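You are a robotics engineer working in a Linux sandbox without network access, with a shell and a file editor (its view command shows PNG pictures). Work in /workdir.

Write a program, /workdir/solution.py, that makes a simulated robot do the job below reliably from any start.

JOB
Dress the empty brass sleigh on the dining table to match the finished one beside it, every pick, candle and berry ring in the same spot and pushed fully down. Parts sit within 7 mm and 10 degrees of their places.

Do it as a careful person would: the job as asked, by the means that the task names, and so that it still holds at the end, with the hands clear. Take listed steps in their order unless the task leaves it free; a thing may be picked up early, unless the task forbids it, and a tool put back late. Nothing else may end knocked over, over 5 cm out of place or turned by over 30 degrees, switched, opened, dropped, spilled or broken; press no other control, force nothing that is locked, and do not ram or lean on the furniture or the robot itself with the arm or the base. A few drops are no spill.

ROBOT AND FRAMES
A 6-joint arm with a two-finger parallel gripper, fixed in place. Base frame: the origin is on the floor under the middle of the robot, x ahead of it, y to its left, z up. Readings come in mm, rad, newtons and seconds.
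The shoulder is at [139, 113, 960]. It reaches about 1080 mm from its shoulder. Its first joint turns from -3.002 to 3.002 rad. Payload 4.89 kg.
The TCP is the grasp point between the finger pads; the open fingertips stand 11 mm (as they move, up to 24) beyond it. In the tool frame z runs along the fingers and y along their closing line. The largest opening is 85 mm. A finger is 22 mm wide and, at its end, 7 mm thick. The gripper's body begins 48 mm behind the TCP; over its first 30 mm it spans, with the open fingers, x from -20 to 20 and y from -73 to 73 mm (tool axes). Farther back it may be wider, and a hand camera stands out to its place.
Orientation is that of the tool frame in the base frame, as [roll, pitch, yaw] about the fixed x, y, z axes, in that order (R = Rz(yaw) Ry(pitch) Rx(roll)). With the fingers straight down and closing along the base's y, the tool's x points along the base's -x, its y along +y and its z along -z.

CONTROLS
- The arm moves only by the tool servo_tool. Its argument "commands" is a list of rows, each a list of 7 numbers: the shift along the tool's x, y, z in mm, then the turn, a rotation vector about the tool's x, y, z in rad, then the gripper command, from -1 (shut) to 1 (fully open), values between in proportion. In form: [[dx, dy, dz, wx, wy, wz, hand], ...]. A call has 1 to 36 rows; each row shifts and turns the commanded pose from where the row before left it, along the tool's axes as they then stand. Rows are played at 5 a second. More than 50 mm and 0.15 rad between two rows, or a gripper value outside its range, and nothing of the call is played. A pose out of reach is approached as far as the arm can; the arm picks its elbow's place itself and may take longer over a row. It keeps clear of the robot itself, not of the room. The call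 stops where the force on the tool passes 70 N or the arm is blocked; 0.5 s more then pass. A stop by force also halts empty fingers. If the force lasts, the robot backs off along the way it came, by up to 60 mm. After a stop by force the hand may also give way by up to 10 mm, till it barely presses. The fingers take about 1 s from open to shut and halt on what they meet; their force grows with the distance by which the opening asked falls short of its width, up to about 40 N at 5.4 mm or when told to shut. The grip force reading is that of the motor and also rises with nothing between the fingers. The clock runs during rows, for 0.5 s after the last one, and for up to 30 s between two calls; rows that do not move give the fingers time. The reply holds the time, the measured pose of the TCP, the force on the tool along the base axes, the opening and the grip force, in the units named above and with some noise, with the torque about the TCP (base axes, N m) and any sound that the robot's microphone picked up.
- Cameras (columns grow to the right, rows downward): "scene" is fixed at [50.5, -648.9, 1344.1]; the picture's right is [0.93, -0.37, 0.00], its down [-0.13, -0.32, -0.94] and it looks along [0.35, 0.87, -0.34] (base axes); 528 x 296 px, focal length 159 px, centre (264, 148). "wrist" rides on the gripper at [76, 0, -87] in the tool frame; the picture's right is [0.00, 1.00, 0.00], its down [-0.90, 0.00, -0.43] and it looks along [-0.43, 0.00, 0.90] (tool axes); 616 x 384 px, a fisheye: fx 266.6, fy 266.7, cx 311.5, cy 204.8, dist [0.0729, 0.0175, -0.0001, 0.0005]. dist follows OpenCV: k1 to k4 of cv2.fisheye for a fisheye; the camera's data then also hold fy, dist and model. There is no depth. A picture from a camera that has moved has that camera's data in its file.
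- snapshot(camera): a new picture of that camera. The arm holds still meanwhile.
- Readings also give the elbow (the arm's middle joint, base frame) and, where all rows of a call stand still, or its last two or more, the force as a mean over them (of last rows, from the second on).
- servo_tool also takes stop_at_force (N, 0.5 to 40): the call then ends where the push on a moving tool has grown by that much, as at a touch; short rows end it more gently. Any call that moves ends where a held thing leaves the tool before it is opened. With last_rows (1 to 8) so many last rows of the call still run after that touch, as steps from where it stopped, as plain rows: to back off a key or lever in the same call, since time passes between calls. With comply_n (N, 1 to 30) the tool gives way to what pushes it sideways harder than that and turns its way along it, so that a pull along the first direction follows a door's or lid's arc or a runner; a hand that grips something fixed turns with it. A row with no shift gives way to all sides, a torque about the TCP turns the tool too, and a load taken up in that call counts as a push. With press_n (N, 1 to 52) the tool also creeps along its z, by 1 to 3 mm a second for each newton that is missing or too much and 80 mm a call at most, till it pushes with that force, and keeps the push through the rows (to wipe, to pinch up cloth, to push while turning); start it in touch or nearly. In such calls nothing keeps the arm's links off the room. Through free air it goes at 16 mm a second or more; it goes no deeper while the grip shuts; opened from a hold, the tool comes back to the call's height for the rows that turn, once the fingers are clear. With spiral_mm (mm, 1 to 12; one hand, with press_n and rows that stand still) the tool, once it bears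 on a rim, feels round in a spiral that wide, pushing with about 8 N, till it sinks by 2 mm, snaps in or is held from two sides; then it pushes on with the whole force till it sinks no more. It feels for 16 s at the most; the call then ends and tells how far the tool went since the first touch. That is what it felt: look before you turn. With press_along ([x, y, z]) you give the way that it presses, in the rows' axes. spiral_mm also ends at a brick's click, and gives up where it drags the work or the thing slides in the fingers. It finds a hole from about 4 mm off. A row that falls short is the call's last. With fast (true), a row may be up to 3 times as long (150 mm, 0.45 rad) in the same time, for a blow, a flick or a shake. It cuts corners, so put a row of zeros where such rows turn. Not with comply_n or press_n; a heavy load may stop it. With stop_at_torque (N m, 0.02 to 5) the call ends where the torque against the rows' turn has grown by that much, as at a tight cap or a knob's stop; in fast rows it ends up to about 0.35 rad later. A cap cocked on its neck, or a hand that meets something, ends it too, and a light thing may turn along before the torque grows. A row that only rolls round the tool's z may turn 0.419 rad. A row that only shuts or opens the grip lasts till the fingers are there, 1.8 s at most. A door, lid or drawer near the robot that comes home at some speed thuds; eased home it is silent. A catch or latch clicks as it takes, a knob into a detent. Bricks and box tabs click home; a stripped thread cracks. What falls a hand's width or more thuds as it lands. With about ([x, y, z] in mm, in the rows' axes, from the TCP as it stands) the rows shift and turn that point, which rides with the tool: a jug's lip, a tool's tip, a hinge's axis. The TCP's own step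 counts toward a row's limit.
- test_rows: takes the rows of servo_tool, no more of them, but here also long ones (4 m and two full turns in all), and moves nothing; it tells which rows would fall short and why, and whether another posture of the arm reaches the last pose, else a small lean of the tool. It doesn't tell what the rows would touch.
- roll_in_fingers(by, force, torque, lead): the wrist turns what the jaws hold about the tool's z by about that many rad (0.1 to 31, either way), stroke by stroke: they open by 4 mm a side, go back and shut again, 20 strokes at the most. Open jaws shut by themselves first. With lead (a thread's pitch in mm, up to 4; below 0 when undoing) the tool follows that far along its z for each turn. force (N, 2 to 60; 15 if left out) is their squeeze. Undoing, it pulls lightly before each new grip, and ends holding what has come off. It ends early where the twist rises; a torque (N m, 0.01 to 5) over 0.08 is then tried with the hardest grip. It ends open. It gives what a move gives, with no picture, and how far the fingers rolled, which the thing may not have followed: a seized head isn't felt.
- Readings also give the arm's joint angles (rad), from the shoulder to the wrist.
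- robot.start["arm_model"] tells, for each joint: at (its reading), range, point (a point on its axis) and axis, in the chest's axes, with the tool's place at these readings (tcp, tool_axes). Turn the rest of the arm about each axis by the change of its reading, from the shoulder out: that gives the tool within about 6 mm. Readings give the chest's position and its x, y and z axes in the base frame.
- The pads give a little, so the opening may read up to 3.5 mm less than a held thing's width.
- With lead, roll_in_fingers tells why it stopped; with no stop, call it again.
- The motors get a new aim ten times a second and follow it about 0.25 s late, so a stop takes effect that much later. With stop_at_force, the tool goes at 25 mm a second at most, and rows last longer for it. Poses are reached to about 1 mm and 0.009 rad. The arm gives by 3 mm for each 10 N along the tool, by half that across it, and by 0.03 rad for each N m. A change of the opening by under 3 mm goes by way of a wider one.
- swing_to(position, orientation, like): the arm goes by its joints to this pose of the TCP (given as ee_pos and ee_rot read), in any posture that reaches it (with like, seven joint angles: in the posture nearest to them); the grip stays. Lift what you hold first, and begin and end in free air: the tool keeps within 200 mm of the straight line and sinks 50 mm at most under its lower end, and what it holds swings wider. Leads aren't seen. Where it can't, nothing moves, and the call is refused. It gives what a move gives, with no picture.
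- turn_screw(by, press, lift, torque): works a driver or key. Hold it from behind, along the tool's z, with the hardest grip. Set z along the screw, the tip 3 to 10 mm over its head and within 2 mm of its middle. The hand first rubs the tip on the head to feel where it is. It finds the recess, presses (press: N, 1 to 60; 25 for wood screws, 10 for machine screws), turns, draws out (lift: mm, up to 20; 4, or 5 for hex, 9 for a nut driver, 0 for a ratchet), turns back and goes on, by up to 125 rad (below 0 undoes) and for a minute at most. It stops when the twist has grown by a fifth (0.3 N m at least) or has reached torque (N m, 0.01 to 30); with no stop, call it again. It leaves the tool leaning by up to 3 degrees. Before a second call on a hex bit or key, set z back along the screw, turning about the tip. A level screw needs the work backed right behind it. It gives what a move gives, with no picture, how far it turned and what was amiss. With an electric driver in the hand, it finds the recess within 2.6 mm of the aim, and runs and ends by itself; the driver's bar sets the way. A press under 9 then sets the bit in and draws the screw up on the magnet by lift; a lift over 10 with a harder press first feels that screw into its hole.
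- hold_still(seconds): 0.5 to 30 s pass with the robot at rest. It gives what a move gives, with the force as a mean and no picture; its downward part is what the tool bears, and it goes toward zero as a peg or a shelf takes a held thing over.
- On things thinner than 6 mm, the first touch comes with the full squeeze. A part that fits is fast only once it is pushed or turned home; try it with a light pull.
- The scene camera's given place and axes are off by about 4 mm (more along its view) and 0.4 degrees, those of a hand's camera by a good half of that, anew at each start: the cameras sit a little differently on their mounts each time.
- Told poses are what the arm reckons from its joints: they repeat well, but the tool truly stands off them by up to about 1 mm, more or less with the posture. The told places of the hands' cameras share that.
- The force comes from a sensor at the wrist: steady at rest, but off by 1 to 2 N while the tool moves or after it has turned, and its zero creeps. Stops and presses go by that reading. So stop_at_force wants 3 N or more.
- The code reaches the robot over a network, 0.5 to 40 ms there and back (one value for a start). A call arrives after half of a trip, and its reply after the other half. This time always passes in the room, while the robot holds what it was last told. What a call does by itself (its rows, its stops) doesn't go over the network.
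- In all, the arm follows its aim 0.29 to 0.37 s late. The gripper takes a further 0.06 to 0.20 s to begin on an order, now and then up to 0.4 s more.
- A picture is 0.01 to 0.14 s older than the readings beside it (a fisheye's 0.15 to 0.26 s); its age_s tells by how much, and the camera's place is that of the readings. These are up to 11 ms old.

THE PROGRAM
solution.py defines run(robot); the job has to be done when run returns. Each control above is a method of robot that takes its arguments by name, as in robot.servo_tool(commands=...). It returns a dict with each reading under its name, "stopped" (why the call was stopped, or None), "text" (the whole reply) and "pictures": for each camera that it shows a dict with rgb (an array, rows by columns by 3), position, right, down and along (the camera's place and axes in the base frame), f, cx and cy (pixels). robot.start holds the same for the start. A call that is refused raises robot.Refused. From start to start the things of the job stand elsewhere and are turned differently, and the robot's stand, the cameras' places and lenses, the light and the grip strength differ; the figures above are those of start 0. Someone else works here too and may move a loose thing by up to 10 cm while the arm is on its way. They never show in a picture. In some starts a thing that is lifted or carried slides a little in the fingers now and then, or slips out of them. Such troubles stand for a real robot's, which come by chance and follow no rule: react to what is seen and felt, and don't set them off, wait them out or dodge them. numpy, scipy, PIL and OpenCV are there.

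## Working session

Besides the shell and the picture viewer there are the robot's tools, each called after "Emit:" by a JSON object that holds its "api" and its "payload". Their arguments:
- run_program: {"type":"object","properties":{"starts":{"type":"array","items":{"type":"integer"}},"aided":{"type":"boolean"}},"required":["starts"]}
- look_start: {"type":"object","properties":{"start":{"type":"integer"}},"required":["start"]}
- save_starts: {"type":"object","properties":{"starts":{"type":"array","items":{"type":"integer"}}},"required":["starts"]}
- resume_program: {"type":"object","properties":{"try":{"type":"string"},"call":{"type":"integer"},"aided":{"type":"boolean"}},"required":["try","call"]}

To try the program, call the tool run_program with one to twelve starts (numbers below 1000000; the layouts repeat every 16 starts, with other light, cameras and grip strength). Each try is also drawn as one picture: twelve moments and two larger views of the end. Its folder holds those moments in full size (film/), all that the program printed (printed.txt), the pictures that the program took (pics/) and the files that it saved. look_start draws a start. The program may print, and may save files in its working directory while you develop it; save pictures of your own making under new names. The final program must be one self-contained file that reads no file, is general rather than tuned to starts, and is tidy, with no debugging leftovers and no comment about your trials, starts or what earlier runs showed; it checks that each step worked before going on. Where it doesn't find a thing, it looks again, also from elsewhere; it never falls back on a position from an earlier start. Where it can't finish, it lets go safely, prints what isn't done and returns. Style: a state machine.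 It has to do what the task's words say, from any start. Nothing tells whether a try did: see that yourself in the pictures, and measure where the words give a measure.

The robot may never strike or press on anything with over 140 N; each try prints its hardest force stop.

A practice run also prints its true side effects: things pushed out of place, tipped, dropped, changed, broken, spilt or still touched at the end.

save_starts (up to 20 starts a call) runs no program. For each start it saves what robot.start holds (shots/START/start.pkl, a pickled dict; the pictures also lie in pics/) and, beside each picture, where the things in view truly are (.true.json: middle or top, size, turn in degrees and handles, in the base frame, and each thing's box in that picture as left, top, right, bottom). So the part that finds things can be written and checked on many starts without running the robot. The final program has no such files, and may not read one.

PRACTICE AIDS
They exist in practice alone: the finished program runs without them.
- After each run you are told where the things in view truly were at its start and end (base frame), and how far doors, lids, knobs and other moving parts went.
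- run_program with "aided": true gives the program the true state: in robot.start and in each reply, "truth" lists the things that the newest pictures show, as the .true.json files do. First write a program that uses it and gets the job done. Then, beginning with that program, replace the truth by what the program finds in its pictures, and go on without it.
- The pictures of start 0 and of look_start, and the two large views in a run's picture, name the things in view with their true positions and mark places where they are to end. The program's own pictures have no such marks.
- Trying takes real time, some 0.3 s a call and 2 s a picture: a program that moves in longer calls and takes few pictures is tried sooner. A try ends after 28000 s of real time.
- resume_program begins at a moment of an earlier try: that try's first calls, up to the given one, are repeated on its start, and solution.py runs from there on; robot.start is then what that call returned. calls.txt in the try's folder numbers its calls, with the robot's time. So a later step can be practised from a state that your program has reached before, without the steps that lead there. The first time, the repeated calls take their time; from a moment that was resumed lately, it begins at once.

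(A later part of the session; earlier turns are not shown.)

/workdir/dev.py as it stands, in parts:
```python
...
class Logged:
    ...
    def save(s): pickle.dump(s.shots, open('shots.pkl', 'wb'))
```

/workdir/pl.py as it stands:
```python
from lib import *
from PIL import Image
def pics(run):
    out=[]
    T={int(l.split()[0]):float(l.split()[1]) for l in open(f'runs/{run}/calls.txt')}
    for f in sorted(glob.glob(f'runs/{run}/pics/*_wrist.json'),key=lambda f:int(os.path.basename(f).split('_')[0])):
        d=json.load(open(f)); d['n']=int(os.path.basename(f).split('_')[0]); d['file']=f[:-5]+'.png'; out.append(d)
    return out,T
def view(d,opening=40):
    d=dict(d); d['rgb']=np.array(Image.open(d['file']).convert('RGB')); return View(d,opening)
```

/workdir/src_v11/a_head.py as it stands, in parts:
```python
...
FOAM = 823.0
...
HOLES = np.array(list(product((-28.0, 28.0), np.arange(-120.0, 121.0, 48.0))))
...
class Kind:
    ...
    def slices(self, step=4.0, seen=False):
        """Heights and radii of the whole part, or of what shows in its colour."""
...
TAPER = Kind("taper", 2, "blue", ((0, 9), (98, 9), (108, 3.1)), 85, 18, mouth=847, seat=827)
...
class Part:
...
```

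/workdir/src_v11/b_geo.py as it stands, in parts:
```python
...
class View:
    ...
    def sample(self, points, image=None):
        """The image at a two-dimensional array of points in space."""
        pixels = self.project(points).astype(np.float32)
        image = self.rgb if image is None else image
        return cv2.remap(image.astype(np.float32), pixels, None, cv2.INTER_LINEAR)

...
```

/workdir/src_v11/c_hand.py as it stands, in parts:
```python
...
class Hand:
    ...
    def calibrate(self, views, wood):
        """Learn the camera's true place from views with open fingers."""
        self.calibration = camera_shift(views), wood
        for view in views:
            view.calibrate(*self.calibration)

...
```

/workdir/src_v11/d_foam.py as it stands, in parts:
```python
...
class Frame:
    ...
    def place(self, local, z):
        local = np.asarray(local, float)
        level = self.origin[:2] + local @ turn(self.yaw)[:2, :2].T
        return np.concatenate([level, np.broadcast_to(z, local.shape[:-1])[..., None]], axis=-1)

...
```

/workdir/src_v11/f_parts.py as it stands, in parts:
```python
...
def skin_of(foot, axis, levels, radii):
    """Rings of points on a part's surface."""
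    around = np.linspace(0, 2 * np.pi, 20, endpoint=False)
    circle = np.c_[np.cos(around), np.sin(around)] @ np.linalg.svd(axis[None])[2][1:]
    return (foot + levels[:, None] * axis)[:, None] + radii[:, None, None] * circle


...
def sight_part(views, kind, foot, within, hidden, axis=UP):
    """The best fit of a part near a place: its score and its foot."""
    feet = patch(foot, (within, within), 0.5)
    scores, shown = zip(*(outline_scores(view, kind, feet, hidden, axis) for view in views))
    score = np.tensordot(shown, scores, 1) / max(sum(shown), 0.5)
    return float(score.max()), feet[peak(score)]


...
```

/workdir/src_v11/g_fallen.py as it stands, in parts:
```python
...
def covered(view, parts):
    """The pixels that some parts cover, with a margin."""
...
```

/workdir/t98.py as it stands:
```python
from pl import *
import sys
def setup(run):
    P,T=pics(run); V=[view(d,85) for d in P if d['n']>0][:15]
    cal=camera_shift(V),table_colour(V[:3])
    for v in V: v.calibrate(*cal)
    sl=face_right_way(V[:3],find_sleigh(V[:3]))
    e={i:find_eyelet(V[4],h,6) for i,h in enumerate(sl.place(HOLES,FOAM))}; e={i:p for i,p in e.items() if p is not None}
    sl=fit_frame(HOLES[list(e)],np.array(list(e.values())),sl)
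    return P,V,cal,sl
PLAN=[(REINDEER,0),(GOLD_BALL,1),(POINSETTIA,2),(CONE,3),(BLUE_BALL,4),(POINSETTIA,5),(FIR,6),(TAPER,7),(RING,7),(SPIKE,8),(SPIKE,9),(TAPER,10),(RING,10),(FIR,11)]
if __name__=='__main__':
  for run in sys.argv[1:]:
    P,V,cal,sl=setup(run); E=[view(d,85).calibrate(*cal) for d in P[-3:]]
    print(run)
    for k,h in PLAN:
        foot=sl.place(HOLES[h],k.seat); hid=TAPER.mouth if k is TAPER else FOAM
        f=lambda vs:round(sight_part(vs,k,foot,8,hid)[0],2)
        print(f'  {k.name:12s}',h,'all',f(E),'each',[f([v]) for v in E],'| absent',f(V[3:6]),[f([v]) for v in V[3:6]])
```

```bash
cd /workdir; cat > t99.py <<'E'
from t98 import *
for run in sys.argv[1:]:
    P,V,cal,sl=setup(run); E=[view(d,85).calibrate(*cal) for d in P[-3:]]
    parts=[Part(k,sl.place(HOLES[h],k.seat),TAPER.mouth if k is TAPER else FOAM,hole=h) for k,h in PLAN]
    print(run)
    for p in parts:
        o=[]
        for v in E:
            nearer=[q for q in parts if q.hole!=p.hole and np.linalg.norm(q.head-v.origin)<np.linalg.norm(p.head-v.origin)]
            C=covered(v,nearer); skin=skin_of(p.foot,p.axis,*p.kind.slices(seen=True))
            o.append((round(float(v.sample(skin,C).mean()),2),round(sight_part([v],p.kind,p.foot,8,p.hidden)[0],2)))
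        print(f'  {p.kind.name:12s}',p.hole,o)
ims=[cv2.resize(v.rgb[40:300,100:520],None,fx=1.2,fy=1.2) for v in [view(d) for d in pics('053_start221')[0][-3:]]]
Image.fromarray(np.hstack(ims)).save('v/a.png')
E
python3 t99.py 053_start221 053_start224
```

```text
053_start221
  reindeer     0 [(0.67, 0.34), (0.67, 0.35), (1.0, 0.0)]
  gold ball    1 [(0.6, 0.37), (0.15, 0.65), (0.43, 0.65)]
  poinsettia   2 [(0.79, 0.31), (0.84, 0.22), (0.41, 0.27)]
  cone         3 [(0.33, 0.52), (0.48, 0.56), (0.69, 0.13)]
  blue ball    4 [(0.38, 0.64), (0.19, 0.85), (0.6, 0.68)]
  poinsettia   5 [(1.0, 0.0), (0.76, 0.21), (0.94, 0.25)]
  fir          6 [(0.09, 0.61), (0.0, 0.66), (0.0, 0.67)]
  taper        7 [(0.0, 0.81), (0.0, 0.85), (0.0, 0.75)]
  berry ring   7 [(0.03, 0.32), (0.0, 0.33), (0.0, 0.36)]
  berry spike  8 [(0.0, 0.47), (0.0, 0.47), (0.0, 0.62)]
  berry spike  9 [(0.0, 0.49), (0.0, 0.61), (0.0, 0.5)]
  taper        10 [(0.0, 0.74), (0.0, 0.76), (0.0, 0.8)]
  berry ring   10 [(0.0, 0.35), (0.0, 0.34), (0.25, 0.28)]
  fir          11 [(0.0, 0.48), (0.0, 0.65), (0.17, 0.62)]
053_start224
  reindeer     0 [(0.0, 0.42), (0.0, 0.3), (0.28, 0.25)]
  gold ball    1 [(0.0, 0.64), (0.0, 0.67), (0.29, 0.56)]
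  poinsettia   2 [(0.0, 0.55), (0.03, 0.53), (0.0, 0.42)]
  cone         3 [(0.07, 0.63), (0.04, 0.56), (0.0, 0.73)]
  blue ball    4 [(0.02, 0.87), (0.0, 0.9), (0.0, 0.9)]
  poinsettia   5 [(0.0, 0.37), (0.0, 0.45), (0.0, 0.51)]
  fir          6 [(0.1, 0.73), (0.0, 0.74), (0.01, 0.68)]
  taper        7 [(0.0, 0.82), (0.0, 0.83), (0.0, 0.74)]
  berry ring   7 [(0.0, 0.23), (0.0, 0.24), (0.0, 0.21)]
  berry spike  8 [(0.0, 0.58), (0.0, 0.53), (0.02, 0.54)]
  berry spike  9 [(0.15, 0.44), (0.0, 0.55), (0.0, 0.56)]
  taper        10 [(0.0, 0.79), (0.0, 0.84), (0.0, 0.79)]
  berry ring   10 [(0.0, 0.28), (0.0, 0.32), (0.0, 0.33)]
  fir          11 [(0.0, 0.58), (0.0, 0.72), (0.0, 0.67)]
```

View /workdir/v/a.png

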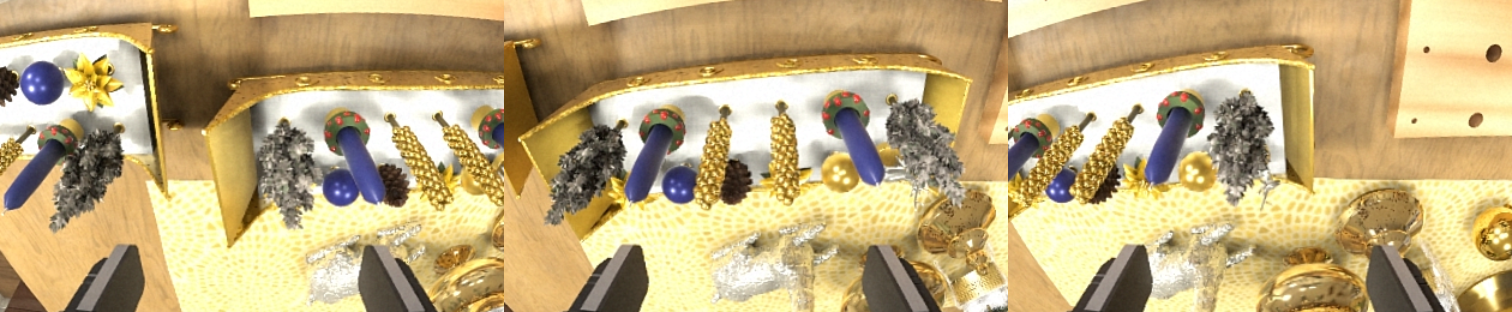

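```bash
cd /workdir && ls; cmp solution.py clean_v11.py && echo same; wc -l solution.py src/*.py; cat mk.sh; cat ed.py
```

```text
ba.py
clean_v11.py
clean_v8.py
data.py
dev.py
devlib.py
e.py
ed.py
exp1.py
exp2.py
expbase.py
eye.pkl
eye.py
geo.py
lg.sh
lib.py
mk.sh
mont.py
o1.txt
o2.txt
pairs.pkl
pics
pl.py
runs
sh.py
shots
solution.py
src
src_v1
src_v10
src_v11
src_v2
src_v3
src_v4
src_v5
src_v6
src_v7
src_v8
src_v9
st.py
start0
t1.py
t10.py
t11.py
t12.py
t13.py
t14.py
t15.py
t16.py
t17.py
t18.py
t19.py
t2.py
t20.py
t21.py
t22.py
t23.py
t24.py
t25.py
t26.py
t27.py
t28.py
t29.py
t3.py
t30.py
t31.py
t32.py
t33.py
t34.py
t35.py
t36.py
t37.py
t38.py
t39.py
t4.py
t40.py
t41.py
t42.py
t5.py
t50.py
t51.py
t52.py
t53.py
t54.py
t55.py
t56.py
t57.py
t58.py
t59.py
t6.py
t60.py
t61.py
t62.py
t63.py
t64.py
t65.py
t66.py
t67.py
t68.py
t69.py
t7.py
t70.py
t71.py
t72.py
t73.py
t74.py
t75.py
t76.py
t77.py
t78.py
t79.py
t8.py
t80.py
t81.py
t82.py
t83.py
t84.py
t85.py
t9.py
t90.py
t91.py
t92.py
t93.py
t94.py
t95.py
t96.py
t97.py
t98.py
t99.py
unused.py
v
x1.py
x2.py
x3.py
x4.py
x5.py
x6.py
x7.py
x7b.py
x8.py
x9.py
xl.py
same
  1682 solution.py
   124 src/a_head.py
   194 src/b_geo.py
    63 src/c_hand.py
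    82 src/d_foam.py
   112 src/e_plan.py
   188 src/f_parts.py
   134 src/g_fallen.py
   109 src/h_grasp.py
   676 src/j_job.py
  3364 total
#!/bin/bash
cat src/*.py "$@" > solution.py; python3 -c "import ast;ast.parse(open('solution.py').read())"
def sub(f,a,b,n=1):
    f='/workdir/src/'+f; s=open(f).read(); assert s.count(a)==n,(a,s.count(a)); open(f,'w').write(s.replace(a,b))
def between(f,a,b,new):
    f='/workdir/src/'+f; s=open(f).read(); i=s.index(a); j=s.index(b,i) if b else len(s); open(f,'w').write(s[:i]+new+s[j:])
```

```bash
cd /workdir && cat src/j_job.py
```

```text
# ---------------------------------------------------------------- the job

# Where the foot is set down, try by try, along the line of sight and across it.
FEELERS = np.array([(0, 0, 0), (0, 0, 0), (-1.2, 0, 0), (1.2, 0, 0), (0, 1.2, 0), (0, -1.2, 0)]
                   + [0.62 * np.sqrt(n) * turn(137.5 * n)[:, 0] * (1.2, 1, 0) for n in range(4, 32)])
ATTEMPTS = 8

# Where pictures are taken from: x and y from a thing's middle, height, yaw and tilt.
WIDE_LOOKS = [(640, y, 1080, 0, 15) for y in (-50, -300, -550)]
OVERHEAD_LOOKS = [(-50, y, 1010, 0, 15) for y in (-150, 0, 130, 250, 390)]
BLOCK_LOOKS = ((-20, -20, 1010, 20, 15), (-30, -100, 1010, 20, 20))
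RAIL_LOOKS = ((0, 70, 980, 0, 20), (0, -70, 980, 0, 15))
CLOSE_LOOKS = ((-160, 120, 980, -20, 30), (-200, 20, 940, 0, 30), (-130, 0, 1000, 0, 15))


class Stuck(Exception):
    """The present step cannot be done."""


class Job:
    """A state machine: each state is a method that returns the next one."""

    def __init__(self, robot):
        self.hand = Hand(robot)
        self.sleigh = self.model = None
        self.racks, self.card, self.parts = [], [], []
        self.plan = []  # pairs of kind and hole, in the order of work
        self.attempts = Counter()
        self.before, self.stock = [], []  # views of the table, and its parts, as they were found
        self.wander = np.zeros(3)  # shifts the places that pictures are taken from
        self.part = self.hole = None
        self.held = None  # the held part's foot and axis in the tool frame
        self.pivot = None  # the point of that axis that lies between the pads
        self.source = None  # the pose at which it was taken
        self.pick_yaw = self.place_yaw = self.tilt = None
        self.targets = []  # where its foot has been aimed
        self.petals = None  # how a poinsettia looks before it is taken
        self.loads = [0.5, 0.5]  # what the parts have weighed
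        self.tries = 0
        self.felt = False  # whether a touch has told the height of the held part's foot
        self.lean = np.array([-0.5, 0.0, 0.0])  # how far off the seen hole the foot goes in best

    def run(self):
        state = self.survey
        while state:
            try:
                state = state()
            except (Stuck, self.hand.robot.Refused) as reason:
                print(f"Trouble: {reason}.")
                if state in (self.survey, self.lay_down, self.inspect):
                    break
                self.part.refusals += 1
                state = self.lay_down if self.held else self.choose
        faults = [f"the {kind.name} in hole {hole + 1}" for kind, hole in self.undone()]
        faults += [f"the turn of the {p.kind.name} in hole {p.hole + 1}" for p in self.parts if abs(p.askew) > 8]
        for fault in faults if self.stock else ["all of the job"]:
            print(f"Not done: {fault}.")
        if self.stock and not faults:
            print("The sleigh is dressed.")

    # What is where.

    def undone(self):
        return [(kind, hole) for kind, hole in self.plan
                if not any(p.kind is kind and p.hole == hole for p in self.parts)]

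    def lost(self, kind):
        return kind.count - sum(p.kind is kind for p in self.parts)

    def seated(self, kind, hole):
        return Part(kind, self.sleigh.place(HOLES[hole], kind.seat), TAPER.mouth if kind is TAPER else FOAM, hole=hole)

    def pattern(self):
        return [Part(kind, self.model.place(HOLES[hole], kind.seat)) for kind, hole in self.plan]

    def open_holes(self):
        return [i for i in range(len(HOLES)) if all(p.hole != i for p in self.parts)]

    def shift_sleigh(self, frame):
        self.sleigh = frame
        for part in self.parts:
            if part.hole is not None:
                part.foot = frame.place(HOLES[part.hole], part.kind.seat)

    def track_sleigh(self, view):
        """Follow small shifts of the sleigh by the open holes near the hand; gives those that show."""
        near = [i for i in self.open_holes() if apart(HOLES[i], HOLES[self.hole]) < 110]
        seen = {i: find_eyelet(view, self.sleigh.place(HOLES[i], FOAM)) for i in near}
        seen = {i: point for i, point in seen.items() if point is not None}
        if seen:
            self.shift_sleigh(fit_frame(HOLES[list(seen)], np.array(list(seen.values())), self.sleigh))
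        return seen

    def follow_sleigh(self, views):
        placed = [p for p in self.parts if p.hole is not None and p.kind is not RING]
        self.shift_sleigh(find_again(views, self.sleigh, placed, HOLES[self.open_holes()]))

    def follow_racks(self, views):
        """Find a rack again by the parts that should be in it, while they are enough to go by."""
        for rack, (frame, slots) in enumerate(self.racks):
            parts = [p for p in self.parts if p.rack == rack and p is not self.part]
            moved = find_again(views, frame, parts) if len(parts) > 2 else frame
            self.racks[rack] = moved, slots
            for part in self.stock:
                if part.rack == rack:
                    part.foot = moved.place(frame.local(part.foot), part.foot[2])
                    part.yaw += moved.yaw - frame.yaw

    def find_at_hole(self, views):
        """Add the part in work to the known ones, if it stands at its hole, fully down or not."""
        seated = self.seated(self.part.kind, self.hole)
        rises = (0,) if seated.kind is RING else (-8, 0, 12, 24)
        sights = {rise: sight_part(views, seated.kind, seated.foot + rise * UP, 8, seated.hidden) for rise in rises}
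        rise = max(rises, key=lambda rise: sights[rise][0])
        score, foot = sights[rise]
        if score > 0.2 and rise >= 0 and apart(foot, seated.foot) < 7:
            self.parts.append(Part(seated.kind, foot, seated.hidden, self.sleigh.yaw) if rise else seated)

    def find_lost(self, views, kind):
        """Add a part that has fallen, perhaps into its place, to the known ones; True if it shows."""
        # Behind where a pick stood, something of its colour may have come to show; not so behind a ring.
        vacated = [part for part in self.stock if kind is RING and part.kind is RING]
        known = [part for part in self.stock if part not in vacated] + self.parts + self.pattern()
        ground = height_map(np.array(self.fixtures()))
        marked = [mark_new(view, old, kind, ground, known, vacated) for view, old in zip(views, self.before)]
        if part := find_fallen(marked, kind, ground, self.sleigh):
            upright = part.axis[2] > 0.9 or kind is RING
            places = [self.seated(*step) for step in self.undone() if step[0] is kind]
            home = [place for place in places if upright and np.linalg.norm(place.head - part.head) < 10]
            self.parts.append(home[0] if home else part)
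        return part is not None

    def fixtures(self):
        racks = [block(frame.origin, RACK_TOP, half=half, yaw=frame.yaw)
                 for (frame, _), half in zip(self.racks, RACK_HALVES)]
        return sleigh_blocks(self.sleigh) + sleigh_blocks(self.model) + racks

    def obstacles(self, without=None):
        # The table's own ornaments stand beyond the sleighs.
        blocks = self.fixtures() + self.card + [block(self.sleigh.origin + (330, 200, 0), 1150, half=(200, 400))]
        for part in self.pattern():
            blocks += part_blocks(part.kind, part.foot, spare=4)
        for part in self.parts:
            if part is not without:
                blocks += part_blocks(part.kind, part.foot, part.axis)
        return np.array(blocks)

    def foot(self):
        return self.hand.position + self.hand.rotation @ self.held[0]

    def holding(self):
        return self.hand.opening > 9

    # Getting about.

    def travel(self, position, rotation, cruise=TABLE):
        """Take the hand, and what it holds, clear over everything to a pose; True if it gets there."""
        hand = self.hand
        balls = hand_balls(hand.opening)
        if self.held:
            balls = np.vstack([balls, part_balls(self.part.kind, *self.held)])
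        poses = route(balls, hand.pose, (position, rotation), self.obstacles(self.part if self.held else None), cruise)
        if poses is None:
            raise Stuck("there is no clear way within reach")
        for pose in poses[:-1]:
            if len(path(hand.pose, pose, 2, 0.02)) > 2 and not hand.move(*pose):
                return False
        if hand.position[2] > position[2] + 5:
            return hand.move(position, rotation, pace=5, rest=2, stop_at_force=6)
        return hand.move(position, rotation, rest=2)

    def look_from(self, position, rotation):
        self.hand.move(position, rotation, rest=2)
        return self.hand.look()

    def look_round(self, middle, stations):
        return [self.look_from(at(middle + (x, y, 0), z) + self.wander, attitude(yaw, tilt))
                for x, y, z, yaw, tilt in stations]

    def rise(self):
        """Take the hand up and back from the work, and open it if it is empty."""
        hand = self.hand
        self.travel(np.array([640, np.clip(hand.position[1], -550, -50), 1100]), attitude(0, 15), cruise=1000)
        if not self.held:
            hand.grip(85)

    def room(self, foot, lift, width, yaws, tilt):
        """How well the hand fits round the part at a place, for each yaw."""
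        balls, blocks = hand_balls(width), near(self.obstacles(self.part), foot, 260)
        # The cup and the taper that a part goes onto are not in its way.
        blocks = blocks[(apart(blocks, foot) > 1) | (blocks[:, 4] > 0)]
        rooms = []
        for yaw in yaws:
            rotation = attitude(yaw, tilt)
            tcp = foot - rotation @ self.held[0] if self.held else self.part.kind.tcp(foot, rotation)
            # Chairs stand to the left, so the wrist stays to the right of what is there.
            usable = in_reach(tcp + lift * UP, rotation) and (tcp[1] < 0 or yaw > 10)
            rooms.append(min(clearance(balls, (tcp, rotation), blocks), 7) if usable else -np.inf)
        return np.array(rooms)

    def whim(self):
        """How much chance may sway a choice, so that a step that fails is tried in another way."""
        return 0.7 * (self.attempts[self.part.kind, self.hole] - 1)

    def yaws(self, middle):
        """The yaws at which the hand may work, and what speaks against each."""
        swings = np.arange(-70.0, 71.0, 5.0) if self.part.kind is not REINDEER else np.zeros(1)
        return middle + swings, abs(swings) / 30 + self.whim() * np.random.rand(len(swings))

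    def room_to_set(self, yaws, tilt):
        kind = self.part.kind
        return self.room(self.seated(kind, self.hole).foot, kind.mouth - kind.seat + 25, kind.width + 6, yaws, tilt)

    def placings(self, tilt):
        """The yaws for setting the part, and the merit of each."""
        yaws, flaws = self.yaws((self.sleigh.yaw + 90) % 180 - 90)
        return yaws, self.room_to_set(yaws, tilt) - flaws

    def choose_approach(self):
        """Set the tilt, and the yaws for taking and for setting the part; gives the room for taking it."""
        part, kind = self.part, self.part.kind
        way = part.foot - self.seated(kind, self.hole).foot
        pick, flaws = self.yaws((part.yaw + 45) % 90 - 45 if kind is REINDEER else bearing(way + (600, 0, 0)))
        best, choice = -np.inf, None
        for tilt in (30, 35, 40, 45):
            room = self.room(part.foot, kind.hover - kind.grip + 5, kind.width + 16, pick, tilt)
            place, put = self.placings(tilt)
            twists = np.ceil((abs(self.lacking_turn(pick[:, None], place)) - 2.5) / 90)
            merits = (room - flaws)[:, None] + put - 4 * twists - tilt / 5
            i, j = peak(merits)
            if merits[i, j] > best:
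                best, choice = merits[i, j], (tilt, pick[i], place[j], room[i])
        if choice is None:
            raise Stuck(f"the {kind.name} or its place is out of reach")
        self.tilt, self.pick_yaw, self.place_yaw, room = choice
        self.place_yaw += (self.lacking_turn(self.pick_yaw, self.place_yaw) + 2.5) % 5 - 2.5
        return room

    def resting_pose(self, held, opening, handy):
        """Where a part so held can be laid down on the open table round the rail, or None."""
        rail = at(self.racks[1][0].origin, TABLE)
        blocks, edge = self.obstacles(self.part), block(rail - (172, 0, 0), 1000, half=(100, 900))
        spots = patch(rail + (48, -130, 0), (72, 330), 12).reshape(-1, 3)
        spots = spots[level_gaps(spots, blocks).min(axis=1) > 25]
        # It is best carried no farther than need be, and neither near the table's edge nor at full stretch.
        stretch = np.maximum(apart(spots, SHOULDER) - 800, 0)
        merits = (spots[:, 0] - rail[0]) / 15 - apart(spots, self.part.head) / 100 - stretch / 12
        return resting_pose(self.part.kind, held, opening, list(zip(spots, merits)), blocks, edge, handy)

    def held_at(self, pose):
        return (self.part.foot - pose[0]) @ pose[1], self.part.axis @ pose[1]

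    def close(self, pivot):
        """Shut the fingers on the part; True if it is held."""
        self.hand.grip(0)
        self.source, self.pivot, self.tries, self.felt, self.targets = self.hand.pose, pivot, 0, False, []
        return self.holding()

    def take(self, check=False):
        """Go down round the standing part from above it and close on it; True if it is held."""
        hand, part = self.hand, self.part
        tcp, opening = part.kind.tcp(part.foot, hand.rotation), hand.opening
        hand.move(at(tcp, hand.position[2]))
        there = hand.move(tcp, pace=5, rest=1, stop_at_force=6)
        if there and check:
            score, foot = sight_part([hand.look()], part.kind, part.foot, 8, part.hidden)
            there = score > 0.2 and abs((foot - part.foot) @ hand.rotation[:, 1]) < 6
        pivot = (at(part.foot, tcp[2]) - tcp) @ hand.rotation
        if there and self.close(pivot) and (not check or abs(hand.opening - part.kind.width) < 9):
            self.held = self.held_at((at(tcp, hand.position[2]), hand.rotation))
            return True
        self.let_go(opening)
        return False

    def let_go(self, opening):
        """Open the fingers, and rise clear of the part."""
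        hand = self.hand
        hand.grip(opening)
        self.held = None
        hand.move(hand.position + 30 * UP, pace=8, rest=1)

    def hover_height(self):
        """The height at which the foot shows clear of what it is to enter."""
        kind = self.part.kind
        eye = attitude(0, self.tilt) @ (View.MOUNT - self.held[0])
        return kind.mouth + (2 + 9.5 * eye[2] / -eye[0] if kind.mouth == HOLE_MOUTH else 9)

    def lacking_turn(self, pick_yaw, place_yaw):
        """How far a part that is taken and set at these yaws would be from facing as the sleigh does."""
        lack = self.sleigh.yaw - self.part.yaw - (place_yaw - pick_yaw)
        return self.part.kind.facing * ((lack + 180) % 360 - 180)
< truncated lines 292-379 >
...ow_sleigh(views[3:7])
        self.follow_racks(of_racks)
        self.card = card_blocks(views[1:3] + views[-3:], self.model)
        self.parts = [part for part in self.parts if part.hole is not None]
        for part in self.stock:
            if part.rack is not None and self.lost(part.kind):
                if sight_part(of_racks, part.kind, part.foot, 5, part.hidden)[0] > 0.2:
                    self.parts.append(part)
        # A ring on its edge can pass for a flat one, so each failure asks for a better likeness.
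        self.add_rings(views, 0.33 + (self.whim() / 20 if self.part.kind is RING else 0))
        if self.lost(self.part.kind) and (self.part.kind, self.hole) in self.undone():
            self.find_at_hole(views[3:6])
        # A small part can pass for a piece of a larger one, so the larger are looked for first.
        for kind in sorted(ORDER, key=lambda kind: -kind.width):
            while self.lost(kind) and self.find_lost(views, kind):
                pass
        return self.choose

    def locate(self):
        """Hover over the standing part and see exactly where it is."""
        hand, part = self.hand, self.part
        if hand.opening > 80:
            hand.grip(part.kind.width + 16)
        for _ in range(3):
            if self.choose_approach() < 1 and part.kind is RING:
                return self.retrieve
            if not self.travel(part.foot + part.kind.hover * UP, attitude(self.pick_yaw, self.tilt)):
                break
            hand.grip(part.kind.width + 16)
            view = hand.look()
            score, foot = sight_part([view], part.kind, part.foot, 12, part.hidden)
            if score < 0.2:
                break
            moved, part.foot = apart(foot, part.foot), foot
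            if part.kind is POINSETTIA:
                self.petals = petals(view, foot, part.yaw)
            if moved < 8:
                return self.twist if abs(self.lacking_turn(self.pick_yaw, self.place_yaw)) > 2 else self.grasp
        return self.search

    def retrieve(self):
        """Take a part that has fallen or is hemmed in, in whatever way there is room for."""
        hand, part = self.hand, self.part
        self.attempts[part.kind] += 1
        table = block(self.racks[1][0].origin + (380, 0, 0), TABLE - 2.5, half=(500, 1000))
        ways = grasps(part, np.vstack([near(self.obstacles(part), part.head, 330), table]), self.whim() / 2)
        grasp = next((way for handy, way in product((True, False), ways)
                      if way.tilt or self.resting_pose(self.held_at(way.pose), way.opening, handy)), None)
        if grasp is None:
            raise Stuck(f"there is no room to take the {part.kind.name}")
        position, rotation = grasp.pose
        self.rise()
        hand.grip(grasp.opening)
        if self.travel(position - RUN_UP * rotation[:, 2], rotation):
            hand.move(position, pace=4, rest=1, stop_at_force=5)
        if not (np.linalg.norm(hand.position - position) < 6 and self.close(grasp.contact)):
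            self.let_go(grasp.opening)
            return self.search
        self.held = self.held_at(hand.pose)
        if not hand.move(hand.position + 40 * UP, pace=5, stop_at_force=10) or not self.holding():
            return self.dropped
        if not grasp.tilt:
            return self.lay_down
        yaws, merits = self.placings(grasp.tilt)
        self.tilt, self.place_yaw = grasp.tilt, yaws[merits.argmax()]
        return self.carry

    def lay_down(self):
        """Lay the held part on the open table, or else where it was taken, to take it anew from there."""
        hand, opening = self.hand, max(self.hand.opening, self.part.kind.width) + 14
        poses = (self.resting_pose(self.held, opening, handy) for handy in (True, False))
        position, rotation = next(filter(None, poses), self.source)
        with suppress(Stuck):
            self.travel(position + 25 * UP, rotation)
        if not self.holding():
            return self.dropped
        hand.move(at(hand.position, position[2] - 2), pace=4, stop_at_force=10)
        self.let_go(opening)
        return self.search

    def twist(self):
        """Give the part up to a quarter turn in its slot, so that it will face as the sleigh does."""
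        hand, part = self.hand, self.part
        stroke = np.clip(self.lacking_turn(self.pick_yaw, self.place_yaw), -90, 90)
        first = (part.yaw + 45 + stroke / 2) % 90 - 45 - stroke / 2
        if not (self.travel(part.foot + part.kind.hover * UP, attitude(first, 0)) and self.take()):
            return self.search
        hand.move(hand.position, attitude(first + stroke, 0), rest=1)
        part.yaw += stroke
        self.let_go(part.kind.width + 16)
        return self.locate

    def grasp(self):
        """Take the part and draw it out of its slot. A stem that binds there brings its rack up too."""
        hand = self.hand
        if not self.take(check=True):
            return self.search
        for lift in (8, 24):
            lifted = hand.move(hand.position + lift * UP, pace=8)
            self.loads.append(hand.load())
            if not (lifted and self.holding()):
                return self.dropped
            if self.loads[-1] > np.median(self.loads[-9:]) + 1.7:
                return self.put_back
        return self.carry

    def put_back(self):
        """Set down the rack that hangs on the part, to take the part in another way."""
        print(f"The {self.part.kind.name} binds in its slot.")
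        self.hand.move(self.source[0], pace=3, stop_at_force=10)
        self.let_go(self.part.kind.width + 16)
        return self.choose

    def carry(self):
        rotation = attitude(self.place_yaw, self.tilt)
        above = self.sleigh.place(HOLES[self.hole], self.hover_height() + 14)
        self.travel(above - rotation @ self.held[0], rotation)
        if not self.holding():
            return self.dropped
        if self.track_sleigh(self.hand.look()) or self.tries:
            return self.align
        self.tries += 1
        return self.follow

    def follow(self):
        """The sleigh's holes are not where they were: find it again, part in hand."""
        self.rise()
        self.follow_sleigh(self.look_round(np.zeros(3), WIDE_LOOKS))
        return self.carry

    def see_foot(self, view, hole):
        """Where the held part's foot is in a view, or None."""
        kind, foot = self.part.kind, view.tcp + view.rotation @ self.held[0]
        if kind.mouth == HOLE_MOUTH:
            return find_tip(view, foot, hole)
        score, seen = sight_part([view], TAPER_END if kind is TAPER else RING, foot, 20, TABLE)
        return seen if score > 0.3 else None

    def align(self):
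        """Hover just over the hole, and see where the foot truly is."""
        hand, kind, axes = self.hand, self.part.kind, turn(self.place_yaw)
        hole, back = self.sleigh.place(HOLES[self.hole], FOAM), 0
        for _ in range(6):
            hover = at(hole - back * axes[:, 0], self.hover_height())
            if not hand.move(hand.position + hover - self.foot(), pace=5, rest=2, stop_at_force=5):
                self.feel_foot()
            view = hand.look()
            if not self.holding():
                return self.dropped
            hole = self.track_sleigh(view).get(self.hole, self.sleigh.place(HOLES[self.hole], FOAM))
            seen = self.see_foot(view, hole)
            if seen is None:
                # A tip that has swung out beyond the foam shows once the hand draws back.
                back = 20 - back
                continue
            self.held, back = (view.rotation.T @ (seen - view.tcp), self.held[1]), 0
            if kind is not RING and apart(seen, view.tcp + view.rotation @ self.pivot) > 8:
                self.straighten()
            elif apart(seen, hole) < 2.5:
                break
        if seen is None:
            raise Stuck(f"the foot of the {kind.name} does not show")
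        if self.felt and not kind.facing and self.tries < len(FEELERS) / 2 and self.make_room():
            return self.carry
        self.targets.append(hole + axes @ (self.lean + FEELERS[self.tries] * (1 if kind.mouth == HOLE_MOUTH else 2)))
        return self.insert

    def make_room(self):
        """Choose another yaw if a part that has slid would bring the fingers near its neighbours; True if so."""
        yaws, _ = self.yaws((self.sleigh.yaw + 90) % 180 - 90)
        now, *rooms = self.room_to_set([self.place_yaw, *yaws], self.tilt)
        if now > 3 or max(rooms) < now + 1.5:
            return False
        self.place_yaw, self.tries = yaws[np.argmax(rooms)], self.tries + 1
        return True

    def feel_foot(self):
        """The foot bears on the rim of its hole, which tells how far it is from the fingers. Rise off it."""
        hand = self.hand
        self.held = self.held[0] + hand.rotation.T @ UP * (self.part.kind.mouth - self.foot()[2]), self.held[1]
        hand.move(hand.position + (self.hover_height() - self.foot()[2]) * UP, pace=5, rest=2)

    def straighten(self):
        """Turn the hand about the foot till a part that has swung in the fingers is upright."""
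        foot, shaft = self.foot(), self.held[0] - self.pivot
        ahead, _, up = attitude(0, self.tilt) @ shaft
        tilt = self.tilt - np.degrees(np.arctan2(ahead, -up))
        if not 7 < tilt < 63:
            raise Stuck(f"the {self.part.kind.name} has swung too far in the fingers")
        self.tilt = np.clip(tilt, 15, 55)
        sideways = Rotation.from_euler("x", -np.arcsin(shaft[1] / np.linalg.norm(shaft))).as_matrix()
        rotation = turn(self.place_yaw) @ sideways @ attitude(0, self.tilt)
        self.held = self.held[0], rotation.T @ UP
        self.hand.move(foot - rotation @ self.held[0], rotation, pace=2, rest=1, stop_at_force=5)

    def set_down(self, target, mouth, seat):
        """Lower the foot over a place till it meets something; gives how deep below the mouth it gets."""
        hand = self.hand
        if hand.move(hand.position + at(target, mouth + 1.5) - self.foot(), pace=4, stop_at_force=5):
            hand.move(hand.position + (seat - 9 - self.foot()[2]) * UP, pace=4, rest=2, stop_at_force=5)
        return mouth - self.foot()[2]

    def insert(self):
        """Lower the part into its hole. It may have slid up in the fingers, so a shallow stop proves nothing."""
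        hand, kind = self.hand, self.part.kind
        depth = self.set_down(self.targets[-1], kind.mouth, kind.seat)
        if not self.holding():
            return self.dropped
        if depth > (20 if kind is RING else 7 if self.felt else kind.mouth - kind.seat - 7):
            if kind.mouth == HOLE_MOUTH:
                self.lean = np.clip(self.lean + 0.7 * FEELERS[self.tries], -2.3, 1.2)
            return self.release
        self.tries += 1
        if self.tries == len(FEELERS) or apart(self.targets[0], self.targets[-1]) > 15:
            raise Stuck(f"the {kind.name} does not go in")
        if -2 < depth < 1 and kind is not RING:
            self.feel_foot()
            self.felt = True
            return self.align
        hand.move(hand.position + (max(depth, 0) + self.hover_height() - kind.mouth) * UP, pace=8)
        return self.align if kind is RING else self.probe

    def probe(self):
        """Touch down beside the hole, to feel how far the foot is from the fingers."""
        hand, kind = self.hand, self.part.kind
        beside = self.targets[-1] - 9 * turn(self.place_yaw)[:, 0]
        hand.move(hand.position + at(beside - self.foot(), 0))
        self.set_down(beside, kind.mouth, kind.mouth - 5)
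        self.feel_foot()
        self.felt = True
        return self.align

    def release(self):
        """Push the part fully down and let go of it."""
        hand, kind = self.hand, self.part.kind
        short = self.foot()[2] - kind.seat
        if short > 7 and kind is not RING:
            self.straighten()
        if short > 2:
            hand.move(hand.position - (short + 4) * UP, pace=3, rest=1, stop_at_force=10)
        hand.move(hand.position - 3 * UP, rest=3)
        self.let_go(kind.width + 6)
        return self.verify

    def verify(self):
        """See that the part stands in its place. A tall one may lean, a poinsettia have rolled in the fingers."""
        seated, view = self.seated(self.part.kind, self.hole), self.hand.look()
        score, foot = sight_part([view], seated.kind, seated.foot, 10, seated.hidden)
        self.parts.remove(self.part)
        if score < 0.22 or apart(foot, seated.foot) > max(6, seated.kind.outline[-1][0] / 15):
            return self.search
        if seated.kind is POINSETTIA and self.petals is not None:
            seated.askew = petals_turn(self.petals, view, foot, self.sleigh.yaw)
        self.part = seated
        self.parts.append(seated)
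        return self.adjust if abs(seated.askew) > 4 and self.attempts["adjust", self.hole] < 4 else self.choose

    def adjust(self):
        """Take the seated part again, and turn it in its hole as far as there is room for the fingers."""
        part, tilt = self.part, 30
        self.attempts["adjust", self.hole] += 1
        stroke, swings = np.clip(-part.askew, -12, 12), np.arange(-30.0, 31.0, 2.0)
        rooms = np.min([self.room_to_set(self.place_yaw + swings + by, tilt) for by in (0, stroke / 2, stroke)], axis=0)
        first = self.place_yaw + swings[np.argmax(rooms - abs(swings) / 30)]
        above = part.foot + part.kind.hover * UP
        if not (rooms.max() > -2 and self.travel(above, attitude(first, tilt)) and self.take()):
            return self.choose
        self.tilt, self.place_yaw = tilt, first + stroke
        rotation = attitude(self.place_yaw, tilt)
        self.hand.move(self.foot() - rotation @ self.held[0], rotation, pace=0.5)
        return self.release

    def dropped(self):
        """The part has slipped out. It may have fallen into its place."""
        over_place = np.linalg.norm(self.foot() - self.sleigh.place(HOLES[self.hole], self.part.kind.mouth)) < 35
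        print(f"The {self.part.kind.name} has slipped out.")
        self.let_go(max(self.hand.opening, self.part.kind.width) + 6)
        return self.verify if over_place else self.search

    def inspect(self):
        """Look the sleigh over and draw back. What is missing gets one more round of tries."""
        def shows(part):
            return part.kind is CUP or sight_part(views, part.kind, part.foot, 8, part.hidden)[0] > 0.1

        self.rise()
        views = self.look_round(self.sleigh.origin, OVERHEAD_LOOKS[:3])
        self.rise()
        self.parts = [part for part in self.parts if part.hole is None or shows(part)]
        self.attempts["inspect"] += 1
        if not self.undone() or self.attempts["inspect"] > 1:
            return None
        for step in self.plan:
            self.attempts[step] = min(self.attempts[step], ATTEMPTS // 2)
        return self.search


def run(robot):
    Job(robot).run()
```

```bash
cd /workdir && sed -n 288,384p src/j_job.py; cat t99.py
```

```text
    def lacking_turn(self, pick_yaw, place_yaw):
        """How far a part that is taken and set at these yaws would be from facing as the sleigh does."""
        lack = self.sleigh.yaw - self.part.yaw - (place_yaw - pick_yaw)
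        return self.part.kind.facing * ((lack + 180) % 360 - 180)

    # The states.

    def survey(self):
        """Look over the table, and find both sleighs and the racks."""
        hand = self.hand
        self.attempts["survey"] += 1
        if self.attempts["survey"] > 5:
            raise Stuck("the sleighs and their parts cannot be made out")
        self.wander = np.random.uniform((-30, -40, 0), (10, 40, 20)) * (self.attempts["survey"] > 1)
        hand.grip(85)
        hand.move(at(hand.position, 1150))
        hand.move(np.array([600, -100, 1150]), attitude(0, 10))
        wide = self.look_round(np.zeros(3), WIDE_LOOKS)
        hand.calibrate(wide, table_colour(wide))
        sleigh = face_right_way(wide, find_sleigh(wide))
        overhead = self.look_round(sleigh.origin, OVERHEAD_LOOKS)
        eyelets = {i: find_eyelet(overhead[1], hole, 6) for i, hole in enumerate(sleigh.place(HOLES, FOAM))}
        eyelets = {i: point for i, point in eyelets.items() if point is not None}
        if len(eyelets) < 8:
            return self.survey
        self.sleigh = fit_frame(HOLES[list(eyelets)], np.array(list(eyelets.values())), sleigh)
        self.racks, model = find_racks(wide, sleigh), find_model(wide[1:], sleigh)
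        of_racks = self.look_round(self.racks[0][0].origin, BLOCK_LOOKS)
        of_racks += self.look_round(self.racks[1][0].origin, RAIL_LOOKS)
        of_model = self.look_round(model.origin, CLOSE_LOOKS)
        self.before = wide + overhead + of_racks + of_model
        hand.calibrate(self.before, table_colour(wide))
        if not (self.read_pattern(wide[1:] + of_model, model) and self.take_stock(wide[:2] + of_racks)):
            return self.survey
        self.add_rings(self.before, 0.25)
        self.stock = list(self.parts)
        return self.choose

    def add_rings(self, views, least):
        rings = find_rings(views[1:3] + views[-4:], [self.sleigh, self.model], least)
        # A fallen pick's leaves can pass for a ring, so what lies where a ring lay comes first.
        rings.sort(key=lambda foot: not any(p.kind is RING and apart(p.foot, foot) < 6 for p in self.stock))
        self.parts += [Part(RING, foot) for foot in rings[:self.lost(RING)]]

    def read_pattern(self, views, model):
        """Plan the work after the finished sleigh, far row first; True if all of it shows."""
        levels = {k: (k.seat, 857 if k is TAPER else FOAM) for k in ORDER if k not in (CUP, RING)}
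        # Its end walls look like golden parts, so it may have been found one hole too far along.
        frames = [face_right_way(views, Frame(model.place((0, y), 0), model.yaw)) for y in (-48, 0, 48)]
        self.model, pattern = max(((frame, share_out(views[1:], frame.place(HOLES, 0), levels)) for frame in frames),
                                  key=lambda fit: sum(score for _, score in fit[1]))
        self.card = card_blocks(views, self.model)
        self.plan = [(kind, hole) for hole, (part, _) in enumerate(pattern)
                     for kind in ((CUP, TAPER, RING) if part.kind is TAPER else (part.kind,))]
        far_side = np.sign(turn(self.sleigh.yaw)[0, 0])
        self.plan.sort(key=lambda step: (-far_side * HOLES[step[1], 0], ORDER.index(step[0])))
        return min(score for _, score in pattern) > 0.22

    def take_stock(self, views):
        """See which part stands in which slot of the racks; True if all of them show."""
        stock = share_out(views, np.concatenate([frame.place(slots, 0) for frame, slots in self.racks]),
                          {k: (RACK_FLOOR, RACK_TOP) for k in ORDER if k is not RING})
        self.parts = []
        for rack, found in enumerate((stock[:len(BLOCK)], stock[len(BLOCK):])):
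            frame, slots = self.racks[rack]
            frame = fit_frame(slots, np.array([p.foot for p, _ in found]), frame)
            self.racks[rack] = frame, slots
            self.parts += [Part(p.kind, p.foot, RACK_TOP, frame.yaw, rack=rack) for p, _ in found]
        return min(score for _, score in stock) > 0.22

    def choose(self):
        """Take up the first step that is not done, not given up and has its support in place."""
        undone = self.undone()
        for kind, hole in undone:
            support = {TAPER: CUP, RING: TAPER}.get(kind)
            if self.attempts[kind, hole] < ATTEMPTS and (support, hole) not in undone:
                free = [p for p in self.parts if p.kind is kind and p.hole is None]
                self.attempts[kind, hole] += 1 if free else 3
                if not free:
                    return self.search
                # A fallen part may lie in the way, so it comes first, till it has proved hard to get.
                hard = self.attempts[kind] > 3
                self.part, self.hole = min(free, key=lambda p: (p.fallen == hard, p.refusals, sum(p.foot[:2]))), hole
                return self.retrieve if self.part.fallen else self.locate
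        return self.inspect

    def search(self):
        """Look over the whole table again for whatever has been moved or has fallen."""
        self.rise()
        views = [self.look_from(view.tcp, view.rotation) for view in self.before]
        of_racks = views[:2] + views[8:12]
        self.follow_sleigh(views[3:7])
        self.follow_racks(of_racks)
        self.card = card_blocks(views[1:3] + views[-3:], self.model)
        self.parts = [part for part in self.parts if part.hole is not None]
        for part in self.stock:
            if part.rack is not None and self.lost(part.kind):
from t98 import *
for run in sys.argv[1:]:
    P,V,cal,sl=setup(run); E=[view(d,85).calibrate(*cal) for d in P[-3:]]
    parts=[Part(k,sl.place(HOLES[h],k.seat),TAPER.mouth if k is TAPER else FOAM,hole=h) for k,h in PLAN]
    print(run)
    for p in parts:
        o=[]
        for v in E:
            nearer=[q for q in parts if q.hole!=p.hole and np.linalg.norm(q.head-v.origin)<np.linalg.norm(p.head-v.origin)]
            C=covered(v,nearer); skin=skin_of(p.foot,p.axis,*p.kind.slices(seen=True))
            o.append((round(float(v.sample(skin,C).mean()),2),round(sight_part([v],p.kind,p.foot,8,p.hidden)[0],2)))
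        print(f'  {p.kind.name:12s}',p.hole,o)
ims=[cv2.resize(v.rgb[40:300,100:520],None,fx=1.2,fy=1.2) for v in [view(d) for d in pics('053_start221')[0][-3:]]]
Image.fromarray(np.hstack(ims)).save('v/a.png')
```

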